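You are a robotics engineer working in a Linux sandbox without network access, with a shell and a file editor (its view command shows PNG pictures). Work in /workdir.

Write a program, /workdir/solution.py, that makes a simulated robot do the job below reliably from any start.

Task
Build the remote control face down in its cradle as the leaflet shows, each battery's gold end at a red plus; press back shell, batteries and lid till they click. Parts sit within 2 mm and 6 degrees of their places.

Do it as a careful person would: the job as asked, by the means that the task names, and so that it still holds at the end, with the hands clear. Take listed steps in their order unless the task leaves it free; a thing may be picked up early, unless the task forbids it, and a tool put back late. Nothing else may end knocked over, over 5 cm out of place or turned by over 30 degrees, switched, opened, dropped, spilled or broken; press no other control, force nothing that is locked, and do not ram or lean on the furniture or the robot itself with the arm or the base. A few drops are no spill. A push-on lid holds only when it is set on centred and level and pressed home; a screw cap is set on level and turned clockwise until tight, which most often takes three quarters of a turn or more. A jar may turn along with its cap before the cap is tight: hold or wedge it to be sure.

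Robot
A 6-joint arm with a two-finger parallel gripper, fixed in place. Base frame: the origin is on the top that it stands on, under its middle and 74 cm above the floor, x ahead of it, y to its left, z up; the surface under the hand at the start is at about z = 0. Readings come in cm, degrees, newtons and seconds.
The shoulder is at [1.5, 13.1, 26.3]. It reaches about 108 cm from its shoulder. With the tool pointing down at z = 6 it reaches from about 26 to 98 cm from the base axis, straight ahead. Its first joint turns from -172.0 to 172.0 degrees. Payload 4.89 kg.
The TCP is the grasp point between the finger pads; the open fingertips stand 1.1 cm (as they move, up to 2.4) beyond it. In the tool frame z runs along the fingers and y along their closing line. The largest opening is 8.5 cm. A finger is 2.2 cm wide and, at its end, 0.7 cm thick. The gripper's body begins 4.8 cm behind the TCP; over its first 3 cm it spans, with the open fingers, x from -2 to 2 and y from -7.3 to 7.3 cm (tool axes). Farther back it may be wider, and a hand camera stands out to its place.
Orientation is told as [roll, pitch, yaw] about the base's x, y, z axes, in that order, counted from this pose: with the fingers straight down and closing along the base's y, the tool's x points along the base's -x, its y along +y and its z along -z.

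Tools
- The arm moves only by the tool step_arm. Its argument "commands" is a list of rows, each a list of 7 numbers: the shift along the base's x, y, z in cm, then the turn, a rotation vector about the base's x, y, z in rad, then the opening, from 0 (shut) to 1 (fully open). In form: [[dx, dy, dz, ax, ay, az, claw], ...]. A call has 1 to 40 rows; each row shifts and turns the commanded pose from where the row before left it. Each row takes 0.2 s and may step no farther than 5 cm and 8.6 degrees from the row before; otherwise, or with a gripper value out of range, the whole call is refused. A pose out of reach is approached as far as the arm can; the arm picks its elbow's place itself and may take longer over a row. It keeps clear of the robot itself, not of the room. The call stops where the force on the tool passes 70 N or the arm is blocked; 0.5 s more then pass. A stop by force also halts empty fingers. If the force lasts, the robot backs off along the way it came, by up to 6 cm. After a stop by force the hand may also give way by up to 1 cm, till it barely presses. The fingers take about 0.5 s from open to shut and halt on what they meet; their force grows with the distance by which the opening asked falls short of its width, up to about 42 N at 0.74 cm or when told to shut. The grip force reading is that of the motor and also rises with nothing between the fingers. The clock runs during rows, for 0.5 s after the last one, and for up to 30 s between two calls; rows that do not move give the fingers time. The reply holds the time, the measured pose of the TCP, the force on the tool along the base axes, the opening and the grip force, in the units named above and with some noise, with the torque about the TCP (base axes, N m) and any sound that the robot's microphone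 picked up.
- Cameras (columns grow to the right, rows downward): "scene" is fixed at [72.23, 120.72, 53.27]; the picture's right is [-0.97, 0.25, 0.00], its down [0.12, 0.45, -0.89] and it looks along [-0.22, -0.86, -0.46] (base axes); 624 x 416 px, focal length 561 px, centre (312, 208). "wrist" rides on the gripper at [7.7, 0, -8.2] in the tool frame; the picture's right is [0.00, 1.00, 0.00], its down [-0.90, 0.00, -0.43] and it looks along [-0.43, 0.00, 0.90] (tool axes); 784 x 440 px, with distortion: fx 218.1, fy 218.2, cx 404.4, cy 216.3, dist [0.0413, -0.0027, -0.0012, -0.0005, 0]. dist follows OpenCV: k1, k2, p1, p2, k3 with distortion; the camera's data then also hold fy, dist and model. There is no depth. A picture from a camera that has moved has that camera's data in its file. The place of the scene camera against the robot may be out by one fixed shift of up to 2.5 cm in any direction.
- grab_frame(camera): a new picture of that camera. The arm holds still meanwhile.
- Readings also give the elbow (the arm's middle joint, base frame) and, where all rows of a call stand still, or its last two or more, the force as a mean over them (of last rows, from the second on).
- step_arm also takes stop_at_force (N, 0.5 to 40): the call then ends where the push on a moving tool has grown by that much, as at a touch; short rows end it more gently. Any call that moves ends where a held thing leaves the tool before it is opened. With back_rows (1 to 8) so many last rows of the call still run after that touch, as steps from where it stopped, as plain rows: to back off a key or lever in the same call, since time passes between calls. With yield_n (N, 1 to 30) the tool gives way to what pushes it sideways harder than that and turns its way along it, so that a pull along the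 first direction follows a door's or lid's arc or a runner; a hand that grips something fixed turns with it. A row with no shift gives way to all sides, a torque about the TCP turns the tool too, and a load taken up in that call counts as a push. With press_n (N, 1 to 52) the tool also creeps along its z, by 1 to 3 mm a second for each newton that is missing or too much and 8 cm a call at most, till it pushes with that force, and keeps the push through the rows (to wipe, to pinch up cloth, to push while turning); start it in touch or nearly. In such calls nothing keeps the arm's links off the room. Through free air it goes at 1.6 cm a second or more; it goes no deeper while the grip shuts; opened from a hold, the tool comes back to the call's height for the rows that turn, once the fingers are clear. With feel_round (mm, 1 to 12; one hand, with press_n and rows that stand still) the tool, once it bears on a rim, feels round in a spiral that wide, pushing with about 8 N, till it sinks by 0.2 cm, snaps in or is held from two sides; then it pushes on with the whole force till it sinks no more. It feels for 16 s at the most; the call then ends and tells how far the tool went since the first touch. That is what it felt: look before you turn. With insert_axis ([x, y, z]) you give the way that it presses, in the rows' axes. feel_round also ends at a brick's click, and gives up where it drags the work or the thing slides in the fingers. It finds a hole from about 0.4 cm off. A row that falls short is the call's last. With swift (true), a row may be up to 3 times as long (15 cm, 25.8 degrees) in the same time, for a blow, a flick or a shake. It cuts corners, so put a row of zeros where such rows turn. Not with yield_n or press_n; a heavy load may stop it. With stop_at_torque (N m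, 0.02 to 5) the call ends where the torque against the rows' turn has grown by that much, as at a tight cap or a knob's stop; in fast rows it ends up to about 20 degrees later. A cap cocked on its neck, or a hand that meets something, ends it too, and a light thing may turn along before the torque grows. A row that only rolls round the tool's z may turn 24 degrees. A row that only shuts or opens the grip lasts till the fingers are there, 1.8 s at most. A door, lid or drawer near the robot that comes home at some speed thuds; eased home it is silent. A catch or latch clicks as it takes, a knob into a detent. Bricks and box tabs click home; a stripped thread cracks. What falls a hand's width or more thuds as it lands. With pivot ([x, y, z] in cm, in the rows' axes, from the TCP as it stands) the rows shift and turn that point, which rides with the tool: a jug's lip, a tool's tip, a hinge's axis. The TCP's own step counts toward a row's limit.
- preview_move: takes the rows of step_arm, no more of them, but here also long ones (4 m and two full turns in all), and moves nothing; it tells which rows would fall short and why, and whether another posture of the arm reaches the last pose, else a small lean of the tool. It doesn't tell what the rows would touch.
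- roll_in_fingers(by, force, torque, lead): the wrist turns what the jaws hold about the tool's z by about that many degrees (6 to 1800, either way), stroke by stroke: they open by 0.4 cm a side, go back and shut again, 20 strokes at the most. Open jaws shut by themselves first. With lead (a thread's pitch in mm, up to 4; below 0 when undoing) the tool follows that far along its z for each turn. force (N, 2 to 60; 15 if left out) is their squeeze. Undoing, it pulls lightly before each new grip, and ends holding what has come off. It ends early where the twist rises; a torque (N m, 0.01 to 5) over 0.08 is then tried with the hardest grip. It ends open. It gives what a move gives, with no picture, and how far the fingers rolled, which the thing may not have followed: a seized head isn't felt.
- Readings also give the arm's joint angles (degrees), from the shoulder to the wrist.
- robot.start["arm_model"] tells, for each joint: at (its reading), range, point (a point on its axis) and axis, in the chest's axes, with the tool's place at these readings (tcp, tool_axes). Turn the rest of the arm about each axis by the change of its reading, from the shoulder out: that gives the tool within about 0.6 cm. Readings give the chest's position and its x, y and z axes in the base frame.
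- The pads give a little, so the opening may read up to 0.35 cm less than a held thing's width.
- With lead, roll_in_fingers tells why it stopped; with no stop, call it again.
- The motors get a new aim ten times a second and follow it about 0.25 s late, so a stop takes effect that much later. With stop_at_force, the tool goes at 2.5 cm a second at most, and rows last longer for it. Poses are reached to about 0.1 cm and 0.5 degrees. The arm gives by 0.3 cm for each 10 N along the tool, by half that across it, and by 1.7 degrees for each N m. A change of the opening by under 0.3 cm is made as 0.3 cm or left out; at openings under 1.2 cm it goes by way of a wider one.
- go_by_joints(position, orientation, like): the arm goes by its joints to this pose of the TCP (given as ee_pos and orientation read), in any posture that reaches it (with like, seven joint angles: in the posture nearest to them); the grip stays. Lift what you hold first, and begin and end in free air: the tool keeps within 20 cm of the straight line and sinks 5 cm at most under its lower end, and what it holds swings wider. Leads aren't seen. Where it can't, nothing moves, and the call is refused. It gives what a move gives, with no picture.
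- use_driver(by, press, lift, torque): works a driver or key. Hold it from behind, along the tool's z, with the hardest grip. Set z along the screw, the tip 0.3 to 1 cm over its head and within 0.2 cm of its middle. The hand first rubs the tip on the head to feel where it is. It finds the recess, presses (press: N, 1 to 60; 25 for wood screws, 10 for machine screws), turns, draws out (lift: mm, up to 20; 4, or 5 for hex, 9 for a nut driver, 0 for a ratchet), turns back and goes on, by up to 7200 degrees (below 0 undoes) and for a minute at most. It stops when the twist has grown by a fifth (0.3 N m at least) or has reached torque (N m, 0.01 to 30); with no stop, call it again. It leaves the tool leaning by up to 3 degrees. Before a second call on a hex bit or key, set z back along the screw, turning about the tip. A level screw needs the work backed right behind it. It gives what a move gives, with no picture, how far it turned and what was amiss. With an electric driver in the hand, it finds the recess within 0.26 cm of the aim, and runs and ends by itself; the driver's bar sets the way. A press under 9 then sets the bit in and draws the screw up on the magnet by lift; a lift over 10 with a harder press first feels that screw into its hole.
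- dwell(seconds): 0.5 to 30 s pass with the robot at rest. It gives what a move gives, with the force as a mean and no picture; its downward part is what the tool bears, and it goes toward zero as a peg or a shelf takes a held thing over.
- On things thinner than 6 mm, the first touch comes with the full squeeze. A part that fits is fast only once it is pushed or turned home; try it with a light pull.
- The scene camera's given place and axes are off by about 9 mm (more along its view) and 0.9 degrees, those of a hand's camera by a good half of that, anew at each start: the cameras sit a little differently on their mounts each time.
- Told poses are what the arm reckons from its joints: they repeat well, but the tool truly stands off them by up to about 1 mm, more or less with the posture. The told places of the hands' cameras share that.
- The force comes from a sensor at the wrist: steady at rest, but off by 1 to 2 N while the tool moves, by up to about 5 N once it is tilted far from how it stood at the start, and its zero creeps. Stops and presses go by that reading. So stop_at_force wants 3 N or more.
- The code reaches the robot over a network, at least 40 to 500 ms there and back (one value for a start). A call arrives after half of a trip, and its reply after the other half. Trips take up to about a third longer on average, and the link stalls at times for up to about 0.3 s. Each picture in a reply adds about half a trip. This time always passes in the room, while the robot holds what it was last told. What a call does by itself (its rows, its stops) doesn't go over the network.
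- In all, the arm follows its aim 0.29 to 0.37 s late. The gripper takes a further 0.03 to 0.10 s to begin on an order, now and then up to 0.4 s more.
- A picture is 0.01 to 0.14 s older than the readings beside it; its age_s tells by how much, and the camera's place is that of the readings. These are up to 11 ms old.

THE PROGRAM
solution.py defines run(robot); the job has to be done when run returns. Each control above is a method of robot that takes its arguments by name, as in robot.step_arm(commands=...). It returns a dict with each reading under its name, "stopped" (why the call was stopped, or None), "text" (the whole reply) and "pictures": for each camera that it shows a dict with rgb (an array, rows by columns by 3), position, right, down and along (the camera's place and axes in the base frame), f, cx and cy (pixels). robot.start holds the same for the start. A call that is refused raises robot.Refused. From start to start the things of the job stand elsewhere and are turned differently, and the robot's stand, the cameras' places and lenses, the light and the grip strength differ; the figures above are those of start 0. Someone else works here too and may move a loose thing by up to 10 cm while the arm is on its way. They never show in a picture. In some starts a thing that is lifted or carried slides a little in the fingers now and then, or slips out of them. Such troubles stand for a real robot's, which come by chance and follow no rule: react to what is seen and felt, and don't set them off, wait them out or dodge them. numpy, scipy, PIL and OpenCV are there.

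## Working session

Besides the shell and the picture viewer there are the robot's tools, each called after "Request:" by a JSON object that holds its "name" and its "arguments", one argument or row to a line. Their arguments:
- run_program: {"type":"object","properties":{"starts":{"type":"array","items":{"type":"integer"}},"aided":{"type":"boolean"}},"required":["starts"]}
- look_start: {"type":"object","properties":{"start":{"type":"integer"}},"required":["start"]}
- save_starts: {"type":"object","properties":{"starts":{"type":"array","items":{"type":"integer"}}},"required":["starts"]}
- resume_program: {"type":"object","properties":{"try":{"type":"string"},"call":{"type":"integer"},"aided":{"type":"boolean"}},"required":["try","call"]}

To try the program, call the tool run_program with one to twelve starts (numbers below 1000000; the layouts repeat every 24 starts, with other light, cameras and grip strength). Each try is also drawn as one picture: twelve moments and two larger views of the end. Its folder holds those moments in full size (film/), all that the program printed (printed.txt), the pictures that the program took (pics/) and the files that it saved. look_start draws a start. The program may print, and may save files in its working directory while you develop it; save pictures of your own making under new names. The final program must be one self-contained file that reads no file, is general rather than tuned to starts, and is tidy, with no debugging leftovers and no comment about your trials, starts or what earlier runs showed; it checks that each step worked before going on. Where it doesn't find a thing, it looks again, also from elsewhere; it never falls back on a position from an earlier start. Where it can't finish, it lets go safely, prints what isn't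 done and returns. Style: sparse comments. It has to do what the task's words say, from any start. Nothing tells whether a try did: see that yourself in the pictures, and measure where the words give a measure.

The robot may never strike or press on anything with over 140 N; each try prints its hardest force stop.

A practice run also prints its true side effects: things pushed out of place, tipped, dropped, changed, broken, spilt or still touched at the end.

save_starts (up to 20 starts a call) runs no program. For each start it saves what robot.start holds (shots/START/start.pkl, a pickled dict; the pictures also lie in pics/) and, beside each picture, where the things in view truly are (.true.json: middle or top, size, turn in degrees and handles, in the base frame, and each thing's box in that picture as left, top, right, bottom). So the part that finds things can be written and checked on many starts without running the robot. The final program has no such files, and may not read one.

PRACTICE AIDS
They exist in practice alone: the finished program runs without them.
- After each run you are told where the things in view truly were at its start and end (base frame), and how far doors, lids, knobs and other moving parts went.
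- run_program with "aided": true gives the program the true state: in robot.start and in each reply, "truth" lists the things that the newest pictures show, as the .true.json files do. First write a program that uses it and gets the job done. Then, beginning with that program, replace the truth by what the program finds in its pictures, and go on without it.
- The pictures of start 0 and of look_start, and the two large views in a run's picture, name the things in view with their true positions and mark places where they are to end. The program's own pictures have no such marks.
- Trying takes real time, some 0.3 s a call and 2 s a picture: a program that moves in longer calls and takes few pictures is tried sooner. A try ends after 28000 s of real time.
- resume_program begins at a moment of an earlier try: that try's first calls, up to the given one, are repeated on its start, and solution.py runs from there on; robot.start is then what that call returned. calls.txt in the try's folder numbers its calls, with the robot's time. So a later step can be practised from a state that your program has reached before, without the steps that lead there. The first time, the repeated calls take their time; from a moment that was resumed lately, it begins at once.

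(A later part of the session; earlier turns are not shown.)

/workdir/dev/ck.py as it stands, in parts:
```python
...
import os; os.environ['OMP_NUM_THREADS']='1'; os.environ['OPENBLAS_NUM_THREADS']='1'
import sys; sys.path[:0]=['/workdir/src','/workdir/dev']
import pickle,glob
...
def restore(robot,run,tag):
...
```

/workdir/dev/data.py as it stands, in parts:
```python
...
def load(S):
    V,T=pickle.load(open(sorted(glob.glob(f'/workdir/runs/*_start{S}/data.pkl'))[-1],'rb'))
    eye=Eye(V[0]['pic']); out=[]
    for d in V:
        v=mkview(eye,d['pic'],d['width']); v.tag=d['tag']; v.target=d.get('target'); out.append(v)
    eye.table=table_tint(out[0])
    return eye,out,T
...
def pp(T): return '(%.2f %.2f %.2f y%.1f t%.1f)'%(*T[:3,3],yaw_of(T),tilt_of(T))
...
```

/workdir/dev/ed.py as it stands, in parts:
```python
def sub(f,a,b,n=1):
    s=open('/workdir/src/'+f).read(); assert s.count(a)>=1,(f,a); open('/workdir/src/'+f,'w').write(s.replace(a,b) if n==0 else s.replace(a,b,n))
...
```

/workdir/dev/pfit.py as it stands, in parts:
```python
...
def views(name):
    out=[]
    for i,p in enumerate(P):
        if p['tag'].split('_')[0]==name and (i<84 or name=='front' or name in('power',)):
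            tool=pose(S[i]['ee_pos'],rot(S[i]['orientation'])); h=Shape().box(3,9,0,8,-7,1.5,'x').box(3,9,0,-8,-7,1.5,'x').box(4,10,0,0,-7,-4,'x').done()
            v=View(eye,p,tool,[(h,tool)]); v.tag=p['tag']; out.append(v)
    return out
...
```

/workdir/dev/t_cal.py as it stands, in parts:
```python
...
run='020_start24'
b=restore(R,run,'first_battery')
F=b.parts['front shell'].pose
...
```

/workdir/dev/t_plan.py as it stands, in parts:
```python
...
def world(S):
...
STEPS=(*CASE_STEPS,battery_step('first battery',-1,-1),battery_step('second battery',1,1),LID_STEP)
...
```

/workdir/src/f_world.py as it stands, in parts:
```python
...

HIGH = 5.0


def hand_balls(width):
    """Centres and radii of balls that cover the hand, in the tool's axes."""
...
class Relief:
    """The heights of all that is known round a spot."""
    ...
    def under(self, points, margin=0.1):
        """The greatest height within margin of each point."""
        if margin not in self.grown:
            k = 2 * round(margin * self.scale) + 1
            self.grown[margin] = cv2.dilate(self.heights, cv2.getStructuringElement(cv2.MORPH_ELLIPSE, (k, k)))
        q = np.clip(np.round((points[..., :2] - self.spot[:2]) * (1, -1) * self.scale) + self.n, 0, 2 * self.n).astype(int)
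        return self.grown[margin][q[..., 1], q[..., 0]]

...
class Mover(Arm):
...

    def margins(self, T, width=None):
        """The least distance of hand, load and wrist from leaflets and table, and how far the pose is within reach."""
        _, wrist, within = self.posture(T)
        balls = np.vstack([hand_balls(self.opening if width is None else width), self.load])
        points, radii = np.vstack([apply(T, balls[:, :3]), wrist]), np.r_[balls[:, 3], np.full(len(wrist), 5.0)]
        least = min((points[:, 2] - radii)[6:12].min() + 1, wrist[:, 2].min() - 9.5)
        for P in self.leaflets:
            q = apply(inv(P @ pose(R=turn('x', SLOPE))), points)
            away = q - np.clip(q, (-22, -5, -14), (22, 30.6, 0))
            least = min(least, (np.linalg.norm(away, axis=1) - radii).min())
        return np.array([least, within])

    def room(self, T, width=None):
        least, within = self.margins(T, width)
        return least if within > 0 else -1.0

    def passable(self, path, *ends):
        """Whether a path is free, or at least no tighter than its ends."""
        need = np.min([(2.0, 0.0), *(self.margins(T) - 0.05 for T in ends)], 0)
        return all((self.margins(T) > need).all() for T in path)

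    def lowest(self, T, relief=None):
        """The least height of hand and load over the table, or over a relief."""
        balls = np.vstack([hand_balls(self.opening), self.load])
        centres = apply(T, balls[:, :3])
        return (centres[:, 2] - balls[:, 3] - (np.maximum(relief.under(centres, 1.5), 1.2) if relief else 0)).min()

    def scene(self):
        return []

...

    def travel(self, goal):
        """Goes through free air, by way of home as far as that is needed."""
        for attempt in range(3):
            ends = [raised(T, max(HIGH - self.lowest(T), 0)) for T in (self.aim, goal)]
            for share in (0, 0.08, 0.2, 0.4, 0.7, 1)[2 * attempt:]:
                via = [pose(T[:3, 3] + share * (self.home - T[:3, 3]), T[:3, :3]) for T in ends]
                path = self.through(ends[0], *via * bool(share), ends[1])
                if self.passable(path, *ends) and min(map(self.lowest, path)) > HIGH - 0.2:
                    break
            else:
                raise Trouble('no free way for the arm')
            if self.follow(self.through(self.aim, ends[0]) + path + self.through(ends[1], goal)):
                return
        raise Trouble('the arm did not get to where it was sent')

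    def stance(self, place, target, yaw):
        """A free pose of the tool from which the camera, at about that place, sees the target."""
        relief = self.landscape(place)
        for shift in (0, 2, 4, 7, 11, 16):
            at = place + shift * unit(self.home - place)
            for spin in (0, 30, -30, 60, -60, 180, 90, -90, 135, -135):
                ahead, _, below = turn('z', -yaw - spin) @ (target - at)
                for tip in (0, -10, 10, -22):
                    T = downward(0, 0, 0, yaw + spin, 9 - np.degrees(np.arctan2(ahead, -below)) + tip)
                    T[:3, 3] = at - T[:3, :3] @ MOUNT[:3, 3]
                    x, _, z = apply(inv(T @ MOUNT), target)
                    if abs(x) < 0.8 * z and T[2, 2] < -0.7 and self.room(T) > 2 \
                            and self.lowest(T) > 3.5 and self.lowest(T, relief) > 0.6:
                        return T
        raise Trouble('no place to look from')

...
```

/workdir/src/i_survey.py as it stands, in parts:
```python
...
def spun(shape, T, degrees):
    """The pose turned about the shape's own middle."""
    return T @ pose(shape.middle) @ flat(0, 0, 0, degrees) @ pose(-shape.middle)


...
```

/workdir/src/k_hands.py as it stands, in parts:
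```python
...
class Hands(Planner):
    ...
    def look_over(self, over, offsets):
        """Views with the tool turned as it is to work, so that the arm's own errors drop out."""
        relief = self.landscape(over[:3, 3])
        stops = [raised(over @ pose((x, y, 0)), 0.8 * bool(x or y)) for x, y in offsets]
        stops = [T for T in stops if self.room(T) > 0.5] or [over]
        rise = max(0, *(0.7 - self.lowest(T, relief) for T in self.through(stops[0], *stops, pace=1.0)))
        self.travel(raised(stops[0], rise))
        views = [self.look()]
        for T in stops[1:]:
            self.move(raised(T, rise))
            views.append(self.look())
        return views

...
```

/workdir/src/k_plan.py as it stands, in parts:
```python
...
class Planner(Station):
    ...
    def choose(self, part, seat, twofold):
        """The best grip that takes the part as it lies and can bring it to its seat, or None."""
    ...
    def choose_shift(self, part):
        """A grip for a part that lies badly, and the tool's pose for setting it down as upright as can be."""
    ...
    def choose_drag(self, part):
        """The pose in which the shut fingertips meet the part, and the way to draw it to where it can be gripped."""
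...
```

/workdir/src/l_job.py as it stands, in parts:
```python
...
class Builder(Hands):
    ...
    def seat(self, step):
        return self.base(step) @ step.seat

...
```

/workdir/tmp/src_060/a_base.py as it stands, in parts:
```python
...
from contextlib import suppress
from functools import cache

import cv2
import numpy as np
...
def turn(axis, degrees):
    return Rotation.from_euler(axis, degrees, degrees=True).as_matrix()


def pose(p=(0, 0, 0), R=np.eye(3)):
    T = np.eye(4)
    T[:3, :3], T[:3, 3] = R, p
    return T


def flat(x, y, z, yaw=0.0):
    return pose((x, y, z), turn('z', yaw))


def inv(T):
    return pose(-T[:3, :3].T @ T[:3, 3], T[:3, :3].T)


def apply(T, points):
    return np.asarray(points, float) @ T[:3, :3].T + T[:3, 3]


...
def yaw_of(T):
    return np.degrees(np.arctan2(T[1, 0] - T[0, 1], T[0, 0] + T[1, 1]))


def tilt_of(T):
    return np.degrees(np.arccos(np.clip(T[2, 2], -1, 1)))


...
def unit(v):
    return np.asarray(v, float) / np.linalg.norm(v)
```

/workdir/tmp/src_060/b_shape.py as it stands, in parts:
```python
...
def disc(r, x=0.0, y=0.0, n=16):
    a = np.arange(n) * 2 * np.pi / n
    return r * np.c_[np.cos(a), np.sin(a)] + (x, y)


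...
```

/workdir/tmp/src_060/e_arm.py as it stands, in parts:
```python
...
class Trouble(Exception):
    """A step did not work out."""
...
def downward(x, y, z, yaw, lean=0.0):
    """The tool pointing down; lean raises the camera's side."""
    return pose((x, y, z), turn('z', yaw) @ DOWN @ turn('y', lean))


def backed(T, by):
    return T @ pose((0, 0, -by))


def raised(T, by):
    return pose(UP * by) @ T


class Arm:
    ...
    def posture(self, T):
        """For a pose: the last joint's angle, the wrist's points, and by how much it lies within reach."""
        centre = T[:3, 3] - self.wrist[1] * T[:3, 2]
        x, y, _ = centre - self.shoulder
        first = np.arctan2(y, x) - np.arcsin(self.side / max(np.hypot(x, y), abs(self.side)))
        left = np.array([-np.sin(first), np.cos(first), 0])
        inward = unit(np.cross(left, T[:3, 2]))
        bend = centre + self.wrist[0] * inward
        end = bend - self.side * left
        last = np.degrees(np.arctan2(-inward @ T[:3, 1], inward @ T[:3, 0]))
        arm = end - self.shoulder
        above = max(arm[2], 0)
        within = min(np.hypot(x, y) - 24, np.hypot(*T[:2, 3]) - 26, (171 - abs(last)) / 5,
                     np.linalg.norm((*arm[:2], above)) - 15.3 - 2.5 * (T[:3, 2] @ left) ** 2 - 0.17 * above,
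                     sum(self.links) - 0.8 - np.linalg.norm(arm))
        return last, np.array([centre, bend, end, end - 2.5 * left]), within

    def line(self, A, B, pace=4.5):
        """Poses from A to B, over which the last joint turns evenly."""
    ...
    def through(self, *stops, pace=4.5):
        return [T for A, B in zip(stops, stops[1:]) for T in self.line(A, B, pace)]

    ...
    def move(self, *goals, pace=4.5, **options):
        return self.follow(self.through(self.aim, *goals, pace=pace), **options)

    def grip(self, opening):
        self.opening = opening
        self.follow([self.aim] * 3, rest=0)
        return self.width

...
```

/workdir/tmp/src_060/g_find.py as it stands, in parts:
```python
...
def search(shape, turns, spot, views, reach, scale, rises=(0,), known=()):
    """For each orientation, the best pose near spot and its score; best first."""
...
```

```bash
cd /workdir && cat > tmp/pr.py <<'EOF'
import sys; sys.path[:0]=['/workdir/src','/workdir/dev']
from ck import *
import re
out=pickle.load(open('/workdir/runs/088_start180/probe.pkl','rb'))
tab={}
for bearing,lean,az,spin,n,text,within,path in out:
    m=re.search(r'short: row ([\d, ]+)',text)
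    rows=[int(x) for x in m.group(1).replace(',',' ').split()] if m else []
    rows=[r-n-1 for r in rows if r>n]
    true=36-(rows[0]-1 if rows else 22)
    k=next((i for i,w in enumerate(within) if w<=0),23); mine=36-(k-1)
    why=re.search(r'\(row \d+: ([^;]*)',text); why=why.group(1) if why else ''
    tab.setdefault((bearing,lean),{}).setdefault(az,[]).append('%d/%d%s'%(true,mine,'' if 'body' in why or not why else '*'))
for k,v in tab.items(): print(k,' | '.join('%d: '%a+' '.join(x) for a,x in v.items()))
print({re.search(r'\(row \d+: ([^;]*)',o[5]).group(1) for o in out if '(row' in o[5]})
EOF
python3 tmp/pr.py
```

```text
(-20, 0) 0: 34/35 34/35 34/35 34/35
(-20, 15) 0: 27/28 27/28 27/28 27/28 | -40: 28/29 28/29 28/29 | 40: 29/30 29/30 29/30 29/30 | -80: 31/33 31/33 31/33 31/33 | 80: 33/34 33/34 33/34
(-20, 30) 0: 21/27 21/27 21/27 21/27 | -40: 22/27 22/27 23/27 | 40: 24/27 24/27 24/27 24/27 | -80: 27/28 27/28 27/28 27/28 | 80: 30/31 30/31 30/31
(-20, 45) 0: 16/27 18/27 18/27 | -40: 20/27 19/27 22/27 | 40: 18/27 18/27 18/27 18/27 | -80: 24/27 24/27 24/27 28/27 | 80: 26/29 26/29 26/29 26/29
(-20, 58) 0: 14/27 17/27 17/27 | -40: 19/27 18/27 21/27 | 40: 15/27 17/27 14/27 17/27 | -80: 24/27 24/27 24/29 28/27 | 80: 23/27 23/27 23/27 23/27
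(8, 0) 0: 34/35 35/35 34/35 34/35
(8, 15) 0: 28/29 28/29 28/29 28/29 | -40: 29/30 29/30 29/33 29/30 | 40: 29/30 29/30 29/30 29/30 | -80: 32/34 32/34 32/34 32/34 | 80: 33/33 33/33 33/33
(8, 30) 0: 22/27 22/27 21/27 | -40: 23/27 23/27 23/27 | 40: 23/27 23/27 23/27 23/27 | -80: 29/30 29/30 29/30 29/30 | 80: 29/31 29/31 29/31
(8, 45) 0: 16/27 17/27 17/27 | -40: 17/27 17/27 17/27 | 40: 18/27 19/27 18/27 17/27 | -80: 24/27 24/27 24/27 24/27 | 80: 24/27 25/27 24/27 24/27
(8, 58) 0: 14/27 16/27 16/27 | -40: 15/27 16/27 16/27 | 40: 16/27 18/27 16/27 16/27 | -80: 20/27 19/27 22/28* 22/27 | 80: 21/27 25/27 21/27 21/27
(35, 0) 0: 33/34 33/34 33/34
(35, 15) 0: 26/28 26/28 26/28 | -40: 28/29 28/29 28/29 28/29 | 40: 27/28 27/28 27/28 27/28 | -80: 32/33 32/33 32/33 32/33 | 80: 31/31 31/31 31/31
(35, 30) 0: 20/26 22/26 22/26 | -40: 23/26 23/26 25/31* 23/26 | 40: 21/26 21/26 21/26 21/26 | -80: 29/30 29/30 29/30 29/30 | 80: 27/28 27/28 27/28
(35, 45) 0: 18/26 21/26 21/26 | -40: 17/26 20/26 20/26 | 40: 19/26 21/26 19/26 21/26 | -80: 25/26 25/26 25/26 25/26 | 80: 23/26 21/26 23/26 21/26
(35, 58) 0: 16/26 20/26 20/26 | -40: 14/26 19/26 19/26 | 40: 16/26 20/26 16/26 20/26 | -80: 19/26 20/26 21/26* 21/26 | 80: 19/26 21/26 19/26 21/26
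(60, 0) 0: 31/32 31/32 31/32
(60, 15) 0: 24/26 24/26 24/26 | -40: 26/27 26/27 26/27 26/27 | 40: 25/26 25/26 25/26 25/26 | -80: 30/31 30/31 30/31 30/31 | 80: 28/29 28/29 28/29
(60, 30) 0: 18/26 19/26 19/26 | -40: 22/26 21/26 21/26 21/26 | 40: 18/26 18/26 18/26 18/26 | -80: 28/29 28/29 28/29 28/29 | 80: 23/26 23/26 23/26 23/26
(60, 45) 0: 16/26 17/26 17/26 | -40: 21/26 18/26 17/26 | 40: 14/26 17/26 14/26 17/26 | -80: 24/26 24/26 24/26 27/26 | 80: 18/26 19/26 18/26 17/26
(60, 58) 0: 14/26 16/26 16/26 | -40: 17/26 17/26 17/26 | 40: 14/26 16/26 14/26 16/26 | -80: 24/26 23/26 24/26 25/26 | 80: 17/26 18/26 17/26 16/26
{'joint 6 at its end (1 is at the shoulder)', "the arm would meet the robot's body"}
```

View /workdir/runs/087_start180/film.png

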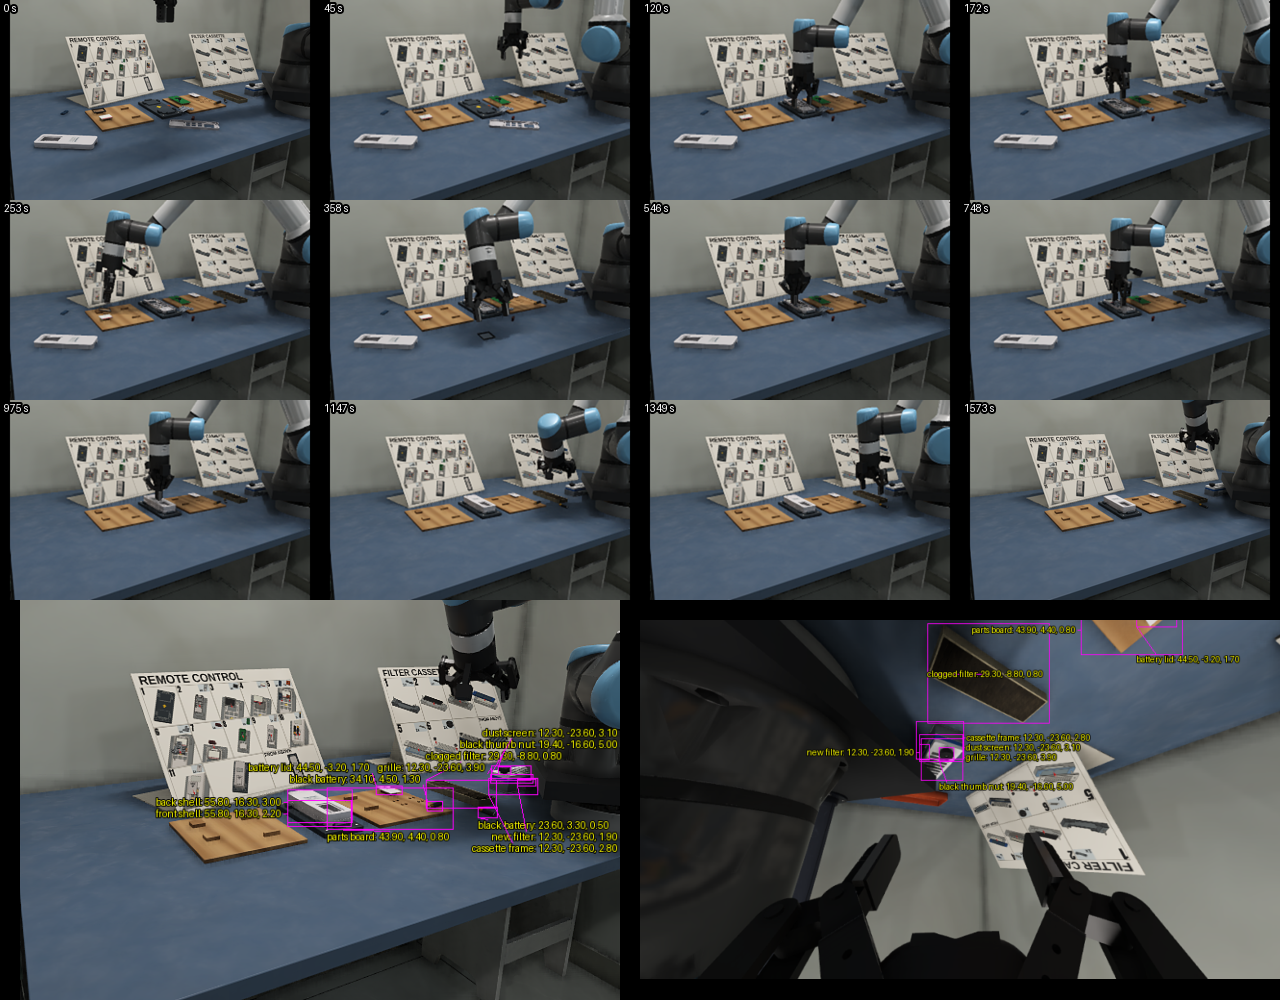

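```bash
cd /workdir && cat > tmp/pr2.py <<'EOF'
import sys; sys.path[:0]=['/workdir/src','/workdir/dev']
from ck import *
import re
class R: start=None; Refused=Exception
b=restore(R,'087_start180','first_battery')
out=pickle.load(open('/workdir/runs/088_start180/probe.pkl','rb'))
def other(T):
    last,(centre,bend,end,_),w=b.posture(T); left=unit(bend-end)*np.sign(b.side); arm=end-b.shoulder; above=max(arm[2],0)
    return min(np.hypot(*(centre-b.shoulder)[:2])-24,np.linalg.norm((*arm[:2],above))-15.3-2.5*(T[:3,2]@left)**2-.17*above,(171-abs(last))/5)
D=[]
for bearing,lean,az,spin,n,text,within,path in out:
    m=re.search(r'short: row ([\d, ]+)',text)
    rows=[int(x) for x in m.group(1).replace(',',' ').split()] if m else []
    rows=[r-n-1 for r in rows if r>n]
    if not rows or 'joint 6' in text: continue
    T=path[rows[0]]
    if other(T)>0:
        B=hand_balls(2.0); c=apply(T,B[:,:3]); d=np.hypot(*c[:,:2].T)-B[:,3]
        D.append((bearing,lean,az,spin,np.hypot(*T[:2,3]),d[4:].min(),d[4:].argmin()+4,c[d[4:].argmin()+4,2],np.hypot(*apply(T,(0,0,-9))[:2]),np.hypot(*apply(T,(0,0,-6))[:2])))
D=np.array(D); np.set_printoptions(precision=1,suppress=True,linewidth=150)
print(len(D)); print(D[np.argsort(-D[:,5])][:14]); print(np.percentile(D[:,5],(0,25,50,75,100)),np.percentile(D[:,8],(0,25,50,75,90,100)))
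print(D[np.argsort(-D[:,8])][:6])
EOF
python3 tmp/pr2.py
```

```text
85
[[-20.   58.  -80.  270.   27.   20.2  11.    7.   29.3  28.3]
 [-20.   58.  -80.   90.   23.   19.8  10.    7.6  25.5  24.4]
 [-20.   45.  -40.  270.   21.   19.5   5.    6.3  26.2  24.4]
 [-20.   45.  -80.  270.   27.   19.4  11.    9.1  28.8  28. ]
 [-20.   58.  -40.  270.   20.   19.2   5.    5.6  26.3  24.1]
 [-20.   45.  -80.   90.   23.   18.9  10.   10.   24.9  24.1]
 [ 60.   58.  -80.   90.   22.   18.9  10.    7.6  24.5  23.4]
 [ 35.   45.    0.  270.   20.   18.7   5.    6.3  26.4  24.2]
 [ 35.   45.    0.   90.   20.   18.7   4.    6.3  26.4  24.2]
 [-20.   58.  -80.    0.   23.   18.6   6.    6.3  25.5  24.4]
 [ 60.   58.  -80.    0.   23.   18.6   6.    6.3  25.5  24.4]
 [ 60.   58.  -80.  180.   23.   18.6   7.    6.3  25.5  24.4]
 [ 35.   58.    0.  270.   19.   18.6   5.    5.6  26.6  24.1]
 [ 35.   58.    0.   90.   19.   18.6   4.    5.6  26.6  24.1]]
[11.5 14.5 15.6 18.2 20.2] [18.  21.4 23.2 25.2 26.3 29.3]
[[-20.   58.  -80.  270.   27.   20.2  11.    7.   29.3  28.3]
 [-20.   45.  -80.  270.   27.   19.4  11.    9.1  28.8  28. ]
 [ 60.   45.  -80.  270.   26.   18.5  11.    9.1  27.8  27.1]
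 [ 35.   58.    0.  270.   19.   18.6   5.    5.6  26.6  24.1]
 [ 35.   58.    0.   90.   19.   18.6   4.    5.6  26.6  24.1]
 [ 60.   58.  -80.  270.   24.   17.5  11.    7.   26.4  25.4]]
```

```bash
cd /workdir && ls runs/087_start181/pics | tail -3 && cat > tmp/lf.py <<'EOF'
import sys; sys.path[:0]=['/workdir/src','/workdir/dev']
from ck import *
import json
class R: start=None; Refused=Exception
b=restore(R,'087_start181','first_battery')
print(b.leaflets[0][:2,3],yaw_of(b.leaflets[0]),b.leaflets[1][:2,3],yaw_of(b.leaflets[1]))
P=flat(73.1,-7.5,0,-134)@flat(0,-9.65,0)
out=[]
for f in sorted(glob.glob('/workdir/runs/087_start181/pics/*wrist.json')):
    j=json.load(open(f)); T=pose(j['position'],np.c_[j['right'],j['down'],j['along']])@inv(MOUNT)
    _,wrist,_=b.posture(T); B=hand_balls(2.0)
    pts=np.vstack([apply(T,B[:,:3]),wrist]); rad=np.r_[B[:,3],[5]*4]
    q=apply(inv(P@pose(R=turn('x',SLOPE))),pts); d=np.linalg.norm(q-np.clip(q,(-21,-5,-14),(21,30.6,0)),axis=1)-rad
    out.append((round(d.min(),1),f[-14:-11],int(d.argmin()),q[d.argmin()].round(1),T[:3,3].round(1),round(180-tilt_of(T))))
for o in sorted(out,key=lambda o:o[0])[:14]: print(o)
EOF
python3 tmp/lf.py
```

```text
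996_wrist.png
998_wrist.json
998_wrist.png
[66.18401209 -0.82164353] -134.1736290457721 [ 26.68401209 -38.82164353] -136.1736290457721
(np.float64(0.5), '042', 1, array([20.5,  4.8,  1.8]), array([ 51.4, -17. ,   6.6]), 15)
(np.float64(0.5), '741', 1, array([20.3,  4.7,  1.8]), array([ 51.4, -16.6,   6.5]), 15)
(np.float64(0.5), '876', 1, array([20.6,  4.7,  1.8]), array([ 51.3, -17. ,   6.5]), 15)
(np.float64(0.5), '941', 1, array([20.7,  4.7,  1.8]), array([ 51.2, -17. ,   6.5]), 15)
(np.float64(0.5), '975', 1, array([20.5,  4.7,  1.8]), array([ 51.3, -17. ,   6.5]), 15)
(np.float64(0.6), '842', 1, array([20.6,  4.6,  1.9]), array([ 51.2, -16.9,   6.4]), 15)
(np.float64(0.6), '909', 1, array([20.5,  4.7,  1.9]), array([ 51.3, -16.9,   6.6]), 15)
(np.float64(0.7), '009', 1, array([20.5,  4.7,  2. ]), array([ 51.3, -16.8,   6.6]), 15)
(np.float64(1.0), '705', 1, array([20.3,  3.8,  2.3]), array([ 50.3, -15.6,   5.5]), 45)
(np.float64(1.5), '811', 5, array([23.3, 10.7,  2.9]), array([ 51.3, -21.9,   7.3]), 15)
(np.float64(1.6), '011', 3, array([23.8,  8.4,  0.9]), array([ 51.1, -21.7,   7.3]), 15)
(np.float64(1.6), '046', 3, array([23.8,  8.5,  0.8]), array([ 51.2, -21.8,   7.3]), 15)
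(np.float64(1.6), '248', 0, array([-19.2,   2.8,   2.9]), array([79.6, 14.8,  5.4]), 2)
(np.float64(1.6), '745', 3, array([23.8,  8.2,  1.2]), array([ 50.8, -21.4,   7.2]), 15)
```

```bash
cd /workdir && cp -r src tmp/src_087 && cat dev/ed.py && PYTHONPATH=dev python3 - <<'EOF'
from ed import *
sub('e_arm.py',"within = min(np.hypot(x, y) - 24, np.hypot(*T[:2, 3]) - 26, (171 - abs(last)) / 5,","within = min(np.hypot(x, y) - 24, (171 - abs(last)) / 5,")
s=open('src/f_world.py').read()
a=s.index("    def margins(self"); b=s.index("    def lowest(self")
s=s[:a]+'''    def margins(self, T, width=None):
        """How far hand, load and wrist are from the leaflets and from the table, and how far the pose is within reach."""
        _, wrist, within = self.posture(T)
        balls = np.vstack([hand_balls(self.opening if width is None else width), self.load])
        points, radii = np.vstack([apply(T, balls[:, :3]), wrist]), np.r_[balls[:, 3], np.full(len(wrist), 5.0)]
        aside = 99.0
        for P in self.leaflets:
            beyond = np.abs(apply(inv(P @ pose(R=turn('x', SLOPE))), points) - (0, 12.8, -7)) - (22, 17.8, 7)
            away = np.linalg.norm(np.maximum(beyond, 0), axis=1) + np.minimum(beyond.max(1), 0)
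            aside = min(aside, (away - radii).min())
        above = min((points[:, 2] - radii)[6:12].min() + 1, wrist[:, 2].min() - 9.5)
        off_stand = (np.hypot(*points[:, :2].T) - radii)[4:12].min() - STAND_RADIUS
        return np.array([aside, above, min(within, off_stand)])

    def room(self, T, width=None):
        aside, above, within = self.margins(T, width)
        return min(aside, above) if within > 0 else -1.0

    def passable(self, stops, *ends):
        """Whether the way through some stops is free; it may be as tight as the ends are, but less so away from them."""
        tight = [(E[:3, 3], self.margins(E) - 0.05) for E in ends]

        def need(T):
            return np.min([(2, 2, 0), *(m + (0.1 * np.linalg.norm(T[:3, 3] - p), 0, 0) for p, m in tight)], 0)

        return all((self.margins(T) > need(T)).all() for T in self.through(*stops, pace=2.0))

'''+s[b:]
a=s.index("    def travel(self"); b=s.index("    def stance(self")
s=s[:a]+'''    def way_out(self, T, hub):
        """A stop near a pose by which the tool gets round the end of a leaflet to a hub."""
        stops = [pose((x, y, 0)) @ T for reach in (6, 12, 20) for x, y in disc(reach, n=24)]
        return next((P for P in [T] + stops if self.passable([T, P, hub], T)), T)

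    def ways(self, A, B):
        """The stops of ever longer ways between two poses."""
        yield A, B
        for share in (0.08, 0.2, 0.4, 0.7, 1):
            yield A, *[pose(T[:3, 3] + share * (self.home - T[:3, 3]), T[:3, :3]) for T in (A, B)], B
        hub = downward(*self.home, np.degrees(np.arctan2(self.home[1], self.home[0])))
        yield A, self.way_out(A, hub), hub, self.way_out(B, hub), B

    def travel(self, goal):
        """Goes through free air. Next to a leaflet the fingers wait with opening."""
        wanted = self.opening
        if self.margins(self.aim)[0] < 1:
            self.opening = min(wanted, self.width)
        for attempt in range(3):
            ends = [raised(T, max(HIGH - self.lowest(T), 0)) for T in (self.aim, goal)]
            stops = next((stops for stops in islice(self.ways(*ends), 2 * attempt, None) if self.passable(stops, *ends)
                          and min(map(self.lowest, self.through(*stops))) > HIGH - 0.2), None)
            if stops is None:
                raise Trouble('no free way for the arm')
            if self.move(*stops, goal):
                if self.opening != wanted:
                    self.grip(wanted)
                return
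        raise Trouble('the arm did not get to where it was sent')

'''+s[b:]
s=s.replace("HIGH = 5.0\n","HIGH, STAND_RADIUS = 5.0, 20.8\n")
open('src/f_world.py','w').write(s)
sub('a_base.py',"from functools import cache\n","from functools import cache\nfrom itertools import islice\n")
sub('k_hands.py',"""        stops = [T for T in stops if self.room(T) > 0.5] or [over]
""","""        least = np.clip(self.room(over) - 0.05, 0.5, 1.2)
        stops = [T for T in stops if min(map(self.room, self.line(over, T, 1.0))) > least] or [over]
""")
EOF
grep -n "passable\|margins(" src/*.py; cat dev/t_plan.py
```

```text
def sub(f,a,b,n=1):
    s=open('/workdir/src/'+f).read(); assert s.count(a)>=1,(f,a); open('/workdir/src/'+f,'w').write(s.replace(a,b) if n==0 else s.replace(a,b,n))
def block(f,start,end,new):
    """replace from start up to (not including) end; end None = to the file's end"""
    s=open('/workdir/src/'+f).read(); i=s.index(start); j=len(s) if end is None else s.index(end,i+1)
    open('/workdir/src/'+f,'w').write(s[:i]+new+s[j:])
src/f_world.py:48:    def margins(self, T, width=None):
src/f_world.py:63:        aside, above, within = self.margins(T, width)
src/f_world.py:66:    def passable(self, stops, *ends):
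src/f_world.py:68:        tight = [(E[:3, 3], self.margins(E) - 0.05) for E in ends]
src/f_world.py:73:        return all((self.margins(T) > need(T)).all() for T in self.through(*stops, pace=2.0))
src/f_world.py:90:        return next((P for P in [T] + stops if self.passable([T, P, hub], T)), T)
src/f_world.py:103:        if self.margins(self.aim)[0] < 1:
src/f_world.py:107:            stops = next((stops for stops in islice(self.ways(*ends), 2 * attempt, None) if self.passable(stops, *ends)
src/k_hands.py:34:        if not (self.passable(stops, self.aim, goal) and self.move(*stops, pace=2.5)):
"""offline: which route each part takes in each layout"""
from data import *
import os; os.chdir('/workdir/tmp')
from l_job import *
import sys
class Fake:
    def __init__(s,S): s.start=pickle.load(open(f'/workdir/shots/{S%24}/start.pkl','rb'))
def world(S):
    st=pickle.load(open(sorted(glob.glob(f'/workdir/runs/*_start{S}/station.pkl'))[-1],'rb'))
    b=Builder(Fake(S)); b.cradle,b.trays,b.leaflets=st['cradle'],st['trays'],st['leaflets']; b.home=apply(b.cradle,(0,-10,32))
    for n,P in pickle.load(open(f'/workdir/tmp/sight{S}.pkl','rb')).items(): b.parts[n].pose=P
    for n,r in pickle.load(open(f'/workdir/tmp/pin{S}.pkl','rb')).items():
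        p=b.parts[n]; T=upright(p.shape,r[0])
        if tilt_of(T)<(1.2 if p.radius>5 else 5.5): T=pose(apply(T,p.shape.middle))@flat(0,0,0,yaw_of(T))@pose(-p.shape.middle)
        p.pose=T
    return b
STEPS=(*CASE_STEPS,battery_step('first battery',-1,-1),battery_step('second battery',1,1),LID_STEP)
if __name__=='__main__':
  for S in map(int,sys.argv[1:]):
    b=world(S); out=[]; t0=time.time()
    for step in STEPS:
        p=b.parts[step.name]
        if p.pose is None: out.append(step.name+' lost')
        elif not b.choose(p,b.seat(step),p.twofold):
            pl=b.choose_shift(p); t1=time.time(); dr=None if pl else b.choose_drag(p)
            if dr: out.append('DRAG %s %s %.0fs'%(pp(dr[0]),np.round(dr[1],1),time.time()-t1))
            out.append('%s t%.0f r%.0f %s'%(step.name,tilt_of(p.pose),np.hypot(*p.pose[:2,3]),'NONE' if not pl else 'shift(w%.1f lean%.0f->t%.0f)'%(pl[0].width,180-tilt_of(p.pose@pl[0].pose),tilt_of(pl[2]@inv(pl[0].pose)))))
        elif tilt_of(p.pose)>1: out.append('%s t%.0f direct'%(step.name,tilt_of(p.pose)))
        p.pose=b.seat(step); p.seated=True
    print('L%d'%(S%24),' | '.join(out),flush=True)
```

```bash
cd /workdir && export OMP_NUM_THREADS=1 OPENBLAS_NUM_THREADS=1 && cat > dev/t_moved.py <<'EOF'
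"""offline: parts moved by up to 10 cm; is there a plan and a way?"""
from t_plan import *
def has_way(b,A,B):
    ends=[raised(T,max(HIGH-b.lowest(T),0)) for T in (A,B)]
    for k,stops in enumerate(b.ways(*ends)):
        if b.passable(stops,*ends) and min(map(b.lowest,b.through(*stops)))>HIGH-.2: return k
    return None
def trial(b,step,p):
    b.opening=FULL; b.load=np.zeros((0,4)); views=[]
    for yaw,back,side in ((90,2.5,-5.5),(90,9,0),(90,2.5,5.5)):
        y=yaw_of(b.cradle)+yaw
        with suppress(Trouble): views.append(b.stance(p.middle+turn('z',y)@(-back,side,12.5),p.middle,y))
    if len(views)<2: return 'VIEWS %d'%len(views)
    pl=b.choose(p,b.seat(step),p.twofold); how='direct'
    if pl: T=spun(p.shape,p.pose,pl[1])@pl[0].pose; grip,wide=pl[0],pl[2]; goal=raised(b.seat(step)@grip.pose,3)
    else:
        pl=b.choose_shift(p); how='shift'
        if not pl: return 'drag' if b.choose_drag(p) else 'NONE'
        grip,wide,goal=pl; T=p.pose@grip.pose; goal=raised(goal,2.2)
    b.opening=wide
    k1=has_way(b,views[-1],backed(T,3.2))
    b.opening=grip.width; pts=apply(inv(grip.pose),p.shape.points(2.0)); b.load=np.c_[pts,np.zeros(len(pts))]
    k2=has_way(b,raised(T,2),goal); b.load=np.zeros((0,4))
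    if k1 is None or k2 is None: return 'NOWAY %s %s %s'%(how,k1,k2)
    return how+(' detour' if 6 in (k1,k2) else '')
if __name__=='__main__':
  from collections import Counter
  C=Counter()
  for S in map(int,sys.argv[1:]):
    b=world(S); rnd=np.random.default_rng(S)
    for step in STEPS:
        p=b.parts[step.name]; P0=p.pose
        if P0 is None: continue
        rel=Relief([x for x in b.scene(p) if x[0] is not LEAFLET],p.middle,24,5); m0=p.middle; n=0
        for _ in range(60):
            a=rnd.uniform(0,6.283); at=m0+rnd.uniform(6,10)*np.array([np.cos(a),np.sin(a),0])
            T=pose((*at[:2],0))@flat(0,0,-p.shape.low[2],rnd.uniform(0,360))@pose(-p.shape.middle*(1,1,0))
            pts=apply(T,p.shape.points())
            if rel.under(pts,.8).max()>.1: continue
            ql=[apply(inv(L),pts) for L in b.leaflets]
            dl=min(np.linalg.norm((q-np.clip(q,(-21,0,0),(21,19.3,9))),axis=1).min() for q in ql)
            r=np.hypot(*at[:2]); rs=np.linalg.norm((at-b.shoulder)[:2])
            if dl<1.5 or np.hypot(*pts[:,:2].T).min()<19 or not (dl<9 or r<33 or rs>90): continue
            p.pose=T; res=trial(b,step,p); C[res]+=1; n+=1
            if res[0].isupper() or 'drag' in res: print('L%d'%(S%24),step.name,pp(T),'r%.0f rs%.0f leaf%.1f'%(r,rs,dl),res,flush=True)
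            if n>=3: break
        p.pose=b.seat(step); p.seated=True
  print(C)
EOF
cd dev && (timeout 560 python3 t_moved.py 24 25 26 27 28 29 30 31 32 33 34 35 > ../tmp/a.txt 2>&1 & timeout 560 python3 t_moved.py 36 37 38 39 40 41 42 43 44 45 46 47 > ../tmp/b.txt 2>&1; wait); cat ../tmp/a.txt ../tmp/b.txt | cut -c1-150
```

```text
Counter({'direct': 127, 'shift': 72, 'shift detour': 3, 'direct detour': 2})
L16 rocker (100.33 31.52 0.00 y40.6 t0.0) r105 rs99 leaf3.8 drag
L17 front shell (89.60 55.25 0.00 y45.3 t0.0) r105 rs100 leaf20.9 drag
L17 front shell (90.50 56.35 0.00 y21.1 t0.0) r107 rs102 leaf20.0 drag
L17 back shell (95.96 45.32 0.00 y162.4 t0.0) r106 rs101 leaf12.0 drag
L22 front shell (94.51 51.66 0.00 y-138.3 t0.0) r108 rs102 leaf28.4 NONE
Counter({'direct': 118, 'shift': 76, 'direct detour': 6, 'drag': 4, 'shift detour': 3, 'NONE': 1})
```

```bash
cd /workdir; dev/R 087_start180 'first battery' 'first battery'
```

```text
== checkpoint first_battery call 573
```

Request:
{"name": "resume_program", "arguments": {
  "try": "087_start180",
  "call": 573,
  "aided": true
}}

```text
start 180: the program ran to its end; ended at 1288 s after 168 calls; force stops 1, the hardest at 70 N; side effects: none; picture: runs/089_start180/film.png
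truly, at the start (base frame, cm): front shell middle [40.4, 28.7, 0.6], turned 97.0 degrees; display frame middle [75.2, 28.0, 1.7], turned -138.0 degrees; display middle [69.9, 33.3, 1.7], turned -133.0 degrees; key mat middle [45.5, 16.5, 1.2], turned -20.0 degrees; temperature rocker middle [88.0, 30.4, 0.4], turned -176.0 degrees; power key middle [52.8, 12.1, 0.4], turned 34.0 degrees; infrared window middle [41.4, 23.7, 0.6], turned 87.0 degrees; circuit board middle [49.7, 6.0, 2.1], turned -137.0 degrees; back shell middle [72.8, 52.1, 0.8], turned 101.0 degrees; black battery middle [34.0, 4.6, 1.3], turned -31.0 degrees; black battery middle [30.9, -1.9, 0.5], turned -171.0 degrees; battery lid middle [44.5, -3.2, 1.7], turned -135.0 degrees; parts board middle [67.7, 28.2, 0.8], turned -135.0 degrees
truly, at the end (base frame, cm): front shell middle [55.8, 16.3, 2.2], turned -135.0 degrees; back shell middle [55.8, 16.3, 3.0], turned -135.0 degrees; black battery middle [34.1, 4.5, 1.3], turned -31.0 degrees; black battery middle [52.3, 18.9, 3.1], turned -134.0 degrees; battery lid middle [44.5, -3.2, 1.7], turned -135.0 degrees; parts board middle [43.9, 4.4, 0.8], turned -135.0 degrees; parts board middle [67.8, 28.2, 0.8], turned -135.0 degrees; remote control leaflet middle [79.4, 0.1, 13.3], turned -121.0 degrees; clogged filter middle [29.3, -8.8, 0.8], turned -45.0 degrees
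```

```bash
cd /workdir && dev/L | cut -c1-170 | head -40; dev/R 087_start181 'first battery' 'first battery'
```

```text
== checkpoint first_battery call 573
inspect first battery -.23 (29.08 -3.35 1.49 y17.5 t22.3) # 1
!near .40 (23.76 3.14 .60 y-137.5 t0.0)
!near .31 (34.15 4.69 1.40 y-28.4 t0.0)
inspect first battery .75 (23.61 3.29 .51 y-139.7 t0.0) # 2
shift 3.03 [(24.61 4.13 2.38 y-140.0 t150.0) (47.25 38.74 2.93 y0.0 t180.0) (47.37 38.88 .56 y39.5 t30.0)]
take first battery .68 (23.52 3.26 .41 y-136.3 t0.0) .09 3.55
ground .13
at grip [-.03 .07 .00] None
gripped 4.04 4.22 .00 [2.00 -.20 1.00]
gripped 3.64 4.22 .50 [2.10 1.80 5.50]
gripped 3.12 4.22 .50 [2.50 1.40 5.80]
gripped 2.92 4.22 .10 [2.30 1.50 5.40]
!TROUBLE the first battery is not held
inspect first battery .77 (24.18 2.51 .51 y-147.1 t0.0) # 3
inspect first battery .76 (24.16 2.54 .51 y-146.9 t0.0) # 4
shift 2.63 [(25.26 3.30 2.47 y33.0 t150.0) (47.42 39.09 2.93 y0.0 t180.0) (47.31 38.95 .56 y-140.4 t30.0)]
take first battery .77 (24.14 2.52 .50 y-147.3 t0.0) .02 .45
ground .01
at grip [.10 .03 .02] None
gripped 4.24 4.22 18.00 [2.40 1.70 10.40]
lost (24.03 2.50 .64 y-147.4 t0.2)
!TROUBLE the first battery has slipped out
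inspect first battery .74 (24.28 2.27 .51 y-149.8 t0.0) # 5
inspect first battery .74 (24.27 2.29 .51 y-149.4 t0.0) # 6
shift 3.02 [(25.40 3.02 2.48 y-149.0 t150.0) (47.25 38.73 2.93 y0.0 t180.0) (47.37 38.88 .56 y39.0 t30.0)]
take first battery .67 (24.38 2.40 .53 y-145.5 t0.0) .15 3.93
ground .01
at grip [-.06 .05 .00] None
gripped 4.00 4.22 .40 [2.00 -.20 2.20]
gripped 3.64 4.22 .00 [1.60 -.20 1.50]
gripped 3.28 4.22 .10 [2.30 .30 3.60]
gripped 2.88 4.22 .90 [1.80 .20 2.00]
!TROUBLE the first battery is not held
inspect first battery .78 (24.49 1.56 .51 y-152.0 t0.0) # 7
inspect first battery .76 (24.48 1.57 .51 y-151.9 t0.0) # 8
drag inf None
shift 3.32 [(24.73 1.09 2.45 y-62.0 t135.0) (47.72 39.23 2.50 y39.4 t135.0) (47.30 38.88 .56 y-50.5 t0.0)]
take first battery .60 (24.54 1.52 .51 y-151.3 t0.0) .08 .55
ground .06
== checkpoint first_battery call 615
```

Request:
{"name": "resume_program", "arguments": {
  "try": "087_start181",
  "call": 615,
  "aided": true
}}

```text
start 181: the program crashed; ended at 2093 s after 312 calls; force stops 0; side effects: none; picture: runs/090_start181/film.png
truly, at the start (base frame, cm): front shell middle [60.0, 25.2, 2.1], turned 39.0 degrees; display frame middle [75.2, 25.5, 1.7], turned -140.0 degrees; display middle [70.1, 30.9, 1.7], turned -135.0 degrees; key mat middle [38.9, 25.4, 0.4], turned 171.0 degrees; temperature rocker middle [79.8, 22.6, 0.7], turned 135.0 degrees; power key middle [61.8, 41.3, 0.4], turned 31.0 degrees; infrared window middle [42.4, 0.0, 1.4], turned -79.0 degrees; circuit board middle [55.3, 2.8, 2.1], turned -135.0 degrees; back shell middle [75.9, 46.0, 0.8], turned 10.0 degrees; black battery middle [34.1, 15.8, 0.5], turned 141.0 degrees; black battery middle [44.7,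 -15.3, 0.5], turned -75.0 degrees; battery lid middle [50.4, -6.5, 1.7], turned -133.0 degrees; parts board middle [49.6, 1.1, 0.8], turned -133.0 degrees; clogged filter middle [29.3, -8.8, 0.8], turned -45.0 degrees; remote control leaflet middle [73.1, -7.5, 13.3], turned -134.0 degrees; parts board middle [67.7, 25.9, 0.8], turned -137.0 degrees
truly, at the end (base frame, cm): front shell middle [55.8, 16.3, 2.2], turned -135.0 degrees; back shell middle [55.8, 16.3, 3.0], turned -135.0 degrees; black battery middle [34.1, 15.8, 0.5], turned 141.0 degrees; black battery middle [52.4, -23.6, 0.5], turned 29.0 degrees; battery lid middle [50.4, -6.5, 1.7], turned -133.0 degrees; parts board middle [49.6, 1.1, 0.8], turned -133.0 degrees; clogged filter middle [29.3, -8.8, 0.8], turned -45.0 degrees; remote control leaflet middle [73.1, -7.5, 13.3], turned -134.0 degrees; black thumb nut middle [19.4, -16.6, 5.0], turned -135.0 degrees; filter cassette leaflet middle [34.1, -45.5, 13.3], turned -135.0 degrees; grille middle [12.3, -23.6, 3.9], turned -135.0 degrees; dust screen middle [12.3, -23.6, 3.1], turned -135.0 degrees; new filter middle [12.3, -23.6, 1.9], turned -135.0 degrees; cassette frame middle [12.3, -23.6, 2.8], turned -135.0 degrees; carbon pad middle [12.3, -23.6, 0.7], turned -135.0 degrees
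Traceback (most recent call last):
  File "solution.py", line 4, in run
    onward(robot,'087_start181','first battery','first battery')
    ~~~~~~^^^^^^^^^^^^^^^^^^^^^^^^^^^^^^^^^^^^^^^^^^^^^^^^^^^^^^
  File "/workdir/dev/ck.py", line 64, in onward
    b.fit_in(STEPS[n])
    ~~~~~~~~^^^^^^^^^^
  File "/workdir/src/l_job.py", line 266, in fit_in
    raise Trouble(f'the {part.name} does not go in')
e_arm.Trouble: the first battery does not go in
```

```bash
cd /workdir && dev/L | cut -c1-170 | head -40
```

```text
== checkpoint first_battery call 615
inspect first battery .72 (44.62 -15.29 .51 y-75.0 t0.0) # 1
take first battery -.42 (44.81 -15.26 .49 y-72.2 t0.0) .19 2.77
!TROUBLE the first battery has moved
inspect first battery -.34 (43.26 -14.12 .51 y-13.0 t0.0) # 2
!near .64 (51.39 -21.87 .60 y-137.5 t0.0)
inspect first battery .70 (51.55 -22.11 .51 y-134.6 t0.0) # 3
inspect first battery .64 (51.56 -22.10 .51 y-134.5 t0.0) # 4
shift 6.29 [(49.38 -20.10 2.43 y-40.0 t135.0) (46.89 35.18 2.50 y36.7 t135.0) (49.35 36.84 .56 y-57.5 t0.0)]
take first battery .29 (51.38 -21.98 .48 y-135.2 t0.0) .22 .94
ground .08
at grip [.14 .04 -.11] stopped in row 10: the force on the tool changed by as much as was asked; the commanded pose now lies on the row's line, as far along as the tool g
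gripped .23 1.05 .10 [.30 -1.00 2.30]
gripped .43 1.05 1.00 [.40 -1.10 2.40]
gripped .00 1.05 38.20 [.00 -1.20 1.40]
!TROUBLE the first battery is not held
inspect first battery .63 (51.78 -22.70 .48 y-150.5 t34.4) # 5
inspect first battery .59 (51.78 -22.70 .46 y-150.5 t28.6) # 6
shift 10.77 [(50.88 -22.79 2.67 y-151.0 t171.0) (48.69 36.41 3.12 y0.0 t180.0) (49.36 36.90 .88 y-142.8 t9.0)]
take first battery .70 (51.80 -22.72 .46 y-151.3 t0.0) .02 .76
ground .04
at grip [.01 -.10 .03] None
gripped 3.83 4.27 1.70 [-3.50 2.70 7.50]
gripped 3.51 4.27 2.10 [-2.30 2.40 6.70]
gripped 3.19 4.27 2.30 [-2.30 2.00 4.80]
gripped 2.87 4.27 2.70 [-.80 3.30 10.30]
lost (51.78 -22.90 .52 y-151.1 t0.7)
!TROUBLE the first battery has slipped out
inspect first battery .76 (52.34 -23.52 .46 y-151.2 t25.7) # 7
inspect first battery .66 (52.33 -23.52 .45 y-151.2 t11.9) # 8
drag inf None
shift inf None
!TROUBLE there is no way to grip the first battery
inspect first battery .63 (52.33 -23.50 .51 y-151.5 t0.0) # 9
inspect first battery .56 (52.33 -23.51 .51 y-151.6 t0.0) # 10
drag inf None
shift inf None
!TROUBLE there is no way to grip the first battery
inspect first battery .63 (52.33 -23.52 .47 y-151.3 t0.5) # 11
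inspect first battery .56 (52.32 -23.53 .46 y-151.4 t15.3) # 12
```

```bash
cd /workdir; dev/L 089_ | cut -c1-190 | sed -n '37,90p'; dev/L 090_ | grep -n "^shift\|^take\|FORCE" | cut -c1-150 | uniq -f1 | head -20
```

```text
drag inf None
shift 3.32 [(24.73 1.09 2.45 y-62.0 t135.0) (47.72 39.23 2.50 y39.4 t135.0) (47.30 38.88 .56 y-50.5 t0.0)]
take first battery .60 (24.54 1.52 .51 y-151.3 t0.0) .08 .55
ground .06
at grip [-.08 -.01 -.06] stopped in row 10: the force on the tool changed by as much as was asked; the commanded pose now lies on the row's line, as far along as the tool got
gripped 1.00 1.02 23.80 [.30 -2.60 -.50]
inspect first battery .69 (47.11 38.83 .51 y-51.0 t0.0) # 9
inspect first battery .67 (47.10 38.84 .51 y-51.0 t0.0) # 10
take first battery .71 (47.12 38.87 .53 y-51.2 t0.0) .03 .10
at grip [.02 .06 .03] None
gripped 1.00 1.02 23.40 [1.00 -.10 1.00]
hold .21 [.00 .00 .66] [-.01 .00 .00] 1.00 23.50 # 11
put (-.01 .00 1.33 y0.1 t0.3) [1.00 .20 .70]
sighted .66 (.01 .18 .00 y-.2 t0.0) # 12
touch .44
!FORCE call 740 stopped in row 4: the force on the tool passed its limit at 70 N (the 
heard snap
press 32 .02 [.70 -.10 2.70]
3:take first battery -.42 (44.81 -15.26 .49 y-72.2 t0.0) .19 2.77
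9:shift 6.29 [(49.38 -20.10 2.43 y-40.0 t135.0) (46.89 35.18 2.50 y36.7 t135.0) (49.35 36.84 .56 y-57.5 t0.0)]
10:take first battery .29 (51.38 -21.98 .48 y-135.2 t0.0) .22 .94
19:shift 10.77 [(50.88 -22.79 2.67 y-151.0 t171.0) (48.69 36.41 3.12 y0.0 t180.0) (49.36 36.90 .88 y-142.8 t9.0)]
20:take first battery .70 (51.80 -22.72 .46 y-151.3 t0.0) .02 .76
32:shift inf None
```

```bash
cd /workdir && cat dev/P; dev/P 090_start181:3,4,6 
```

```text
#!/usr/bin/env python3
"""P run:snap ... -> tmp/s.png (raw+overlay), run may be a start number of the last batch that has it"""
import sys,glob,cv2,numpy as np
ims=[]; W,H=(520,260)
for a in sys.argv[1:]:
    r,ns=a.split(':'); run=sorted(glob.glob(f'/workdir/runs/*{r}'))[-1]
    for n in ns.split(','):
        im=cv2.imread(f'{run}/snap{int(n):03d}.jpg'); im=np.clip(255*(1.15*im/255.)**.75,0,255).astype(np.uint8)
        k=min(W/im.shape[1],H/im.shape[0]); im=cv2.resize(im,None,fx=k,fy=k,interpolation=cv2.INTER_AREA if k<1 else cv2.INTER_CUBIC)[:H,:W]
        o=np.zeros((H,W,3),np.uint8); o[:im.shape[0],:im.shape[1]]=im; cv2.putText(o,r[-3:]+':'+n,(4,16),0,.55,(0,255,255),1,cv2.LINE_AA); ims.append(o)
n=min(3,len(ims))
while len(ims)%n: ims.append(ims[0]*0)
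cv2.imwrite('/workdir/tmp/s.png',np.vstack([np.hstack(ims[i:i+n]) for i in range(0,len(ims),n)]))
```

```bash
cd /workdir && grep "^73[89] \|^74[01] " runs/089_start180/texts.txt | cut -c1-400; grep -h "^press" runs/087_*/log.txt runs/079_*/log.txt | awk '{print $2}' | sort | uniq -c; grep -l FORCE runs/*/log.txt | tr '\n' ' '
```

```text
738 step_arm  ["joints allow a turn about the tool's z of"]
739 step_arm stopped in row 7: the force on the tool changed by as much as was asked; the commanded pose now lies on the row's line, as far along as the tool got ["joints allow a turn about the tool's z of", 'stopped in row 7']
740 step_arm heard: snap | stops so far: 1, the hardest at 70 N | stopped in row 4: the force on the tool passed its limit at 70 N (the readings are from after the stop); the commanded pose is now the measured one ["joints allow a turn about the tool's z of", 'heard', 'stops so far', 'stopped in row 4']
741 step_arm stops so far: 1, the hardest at 70 N ["joints allow a turn about the tool's z of", 'stops so far']
     90 32
      7 44
runs/053_start81/log.txt runs/069_start133/log.txt runs/089_start180/log.txt 
```

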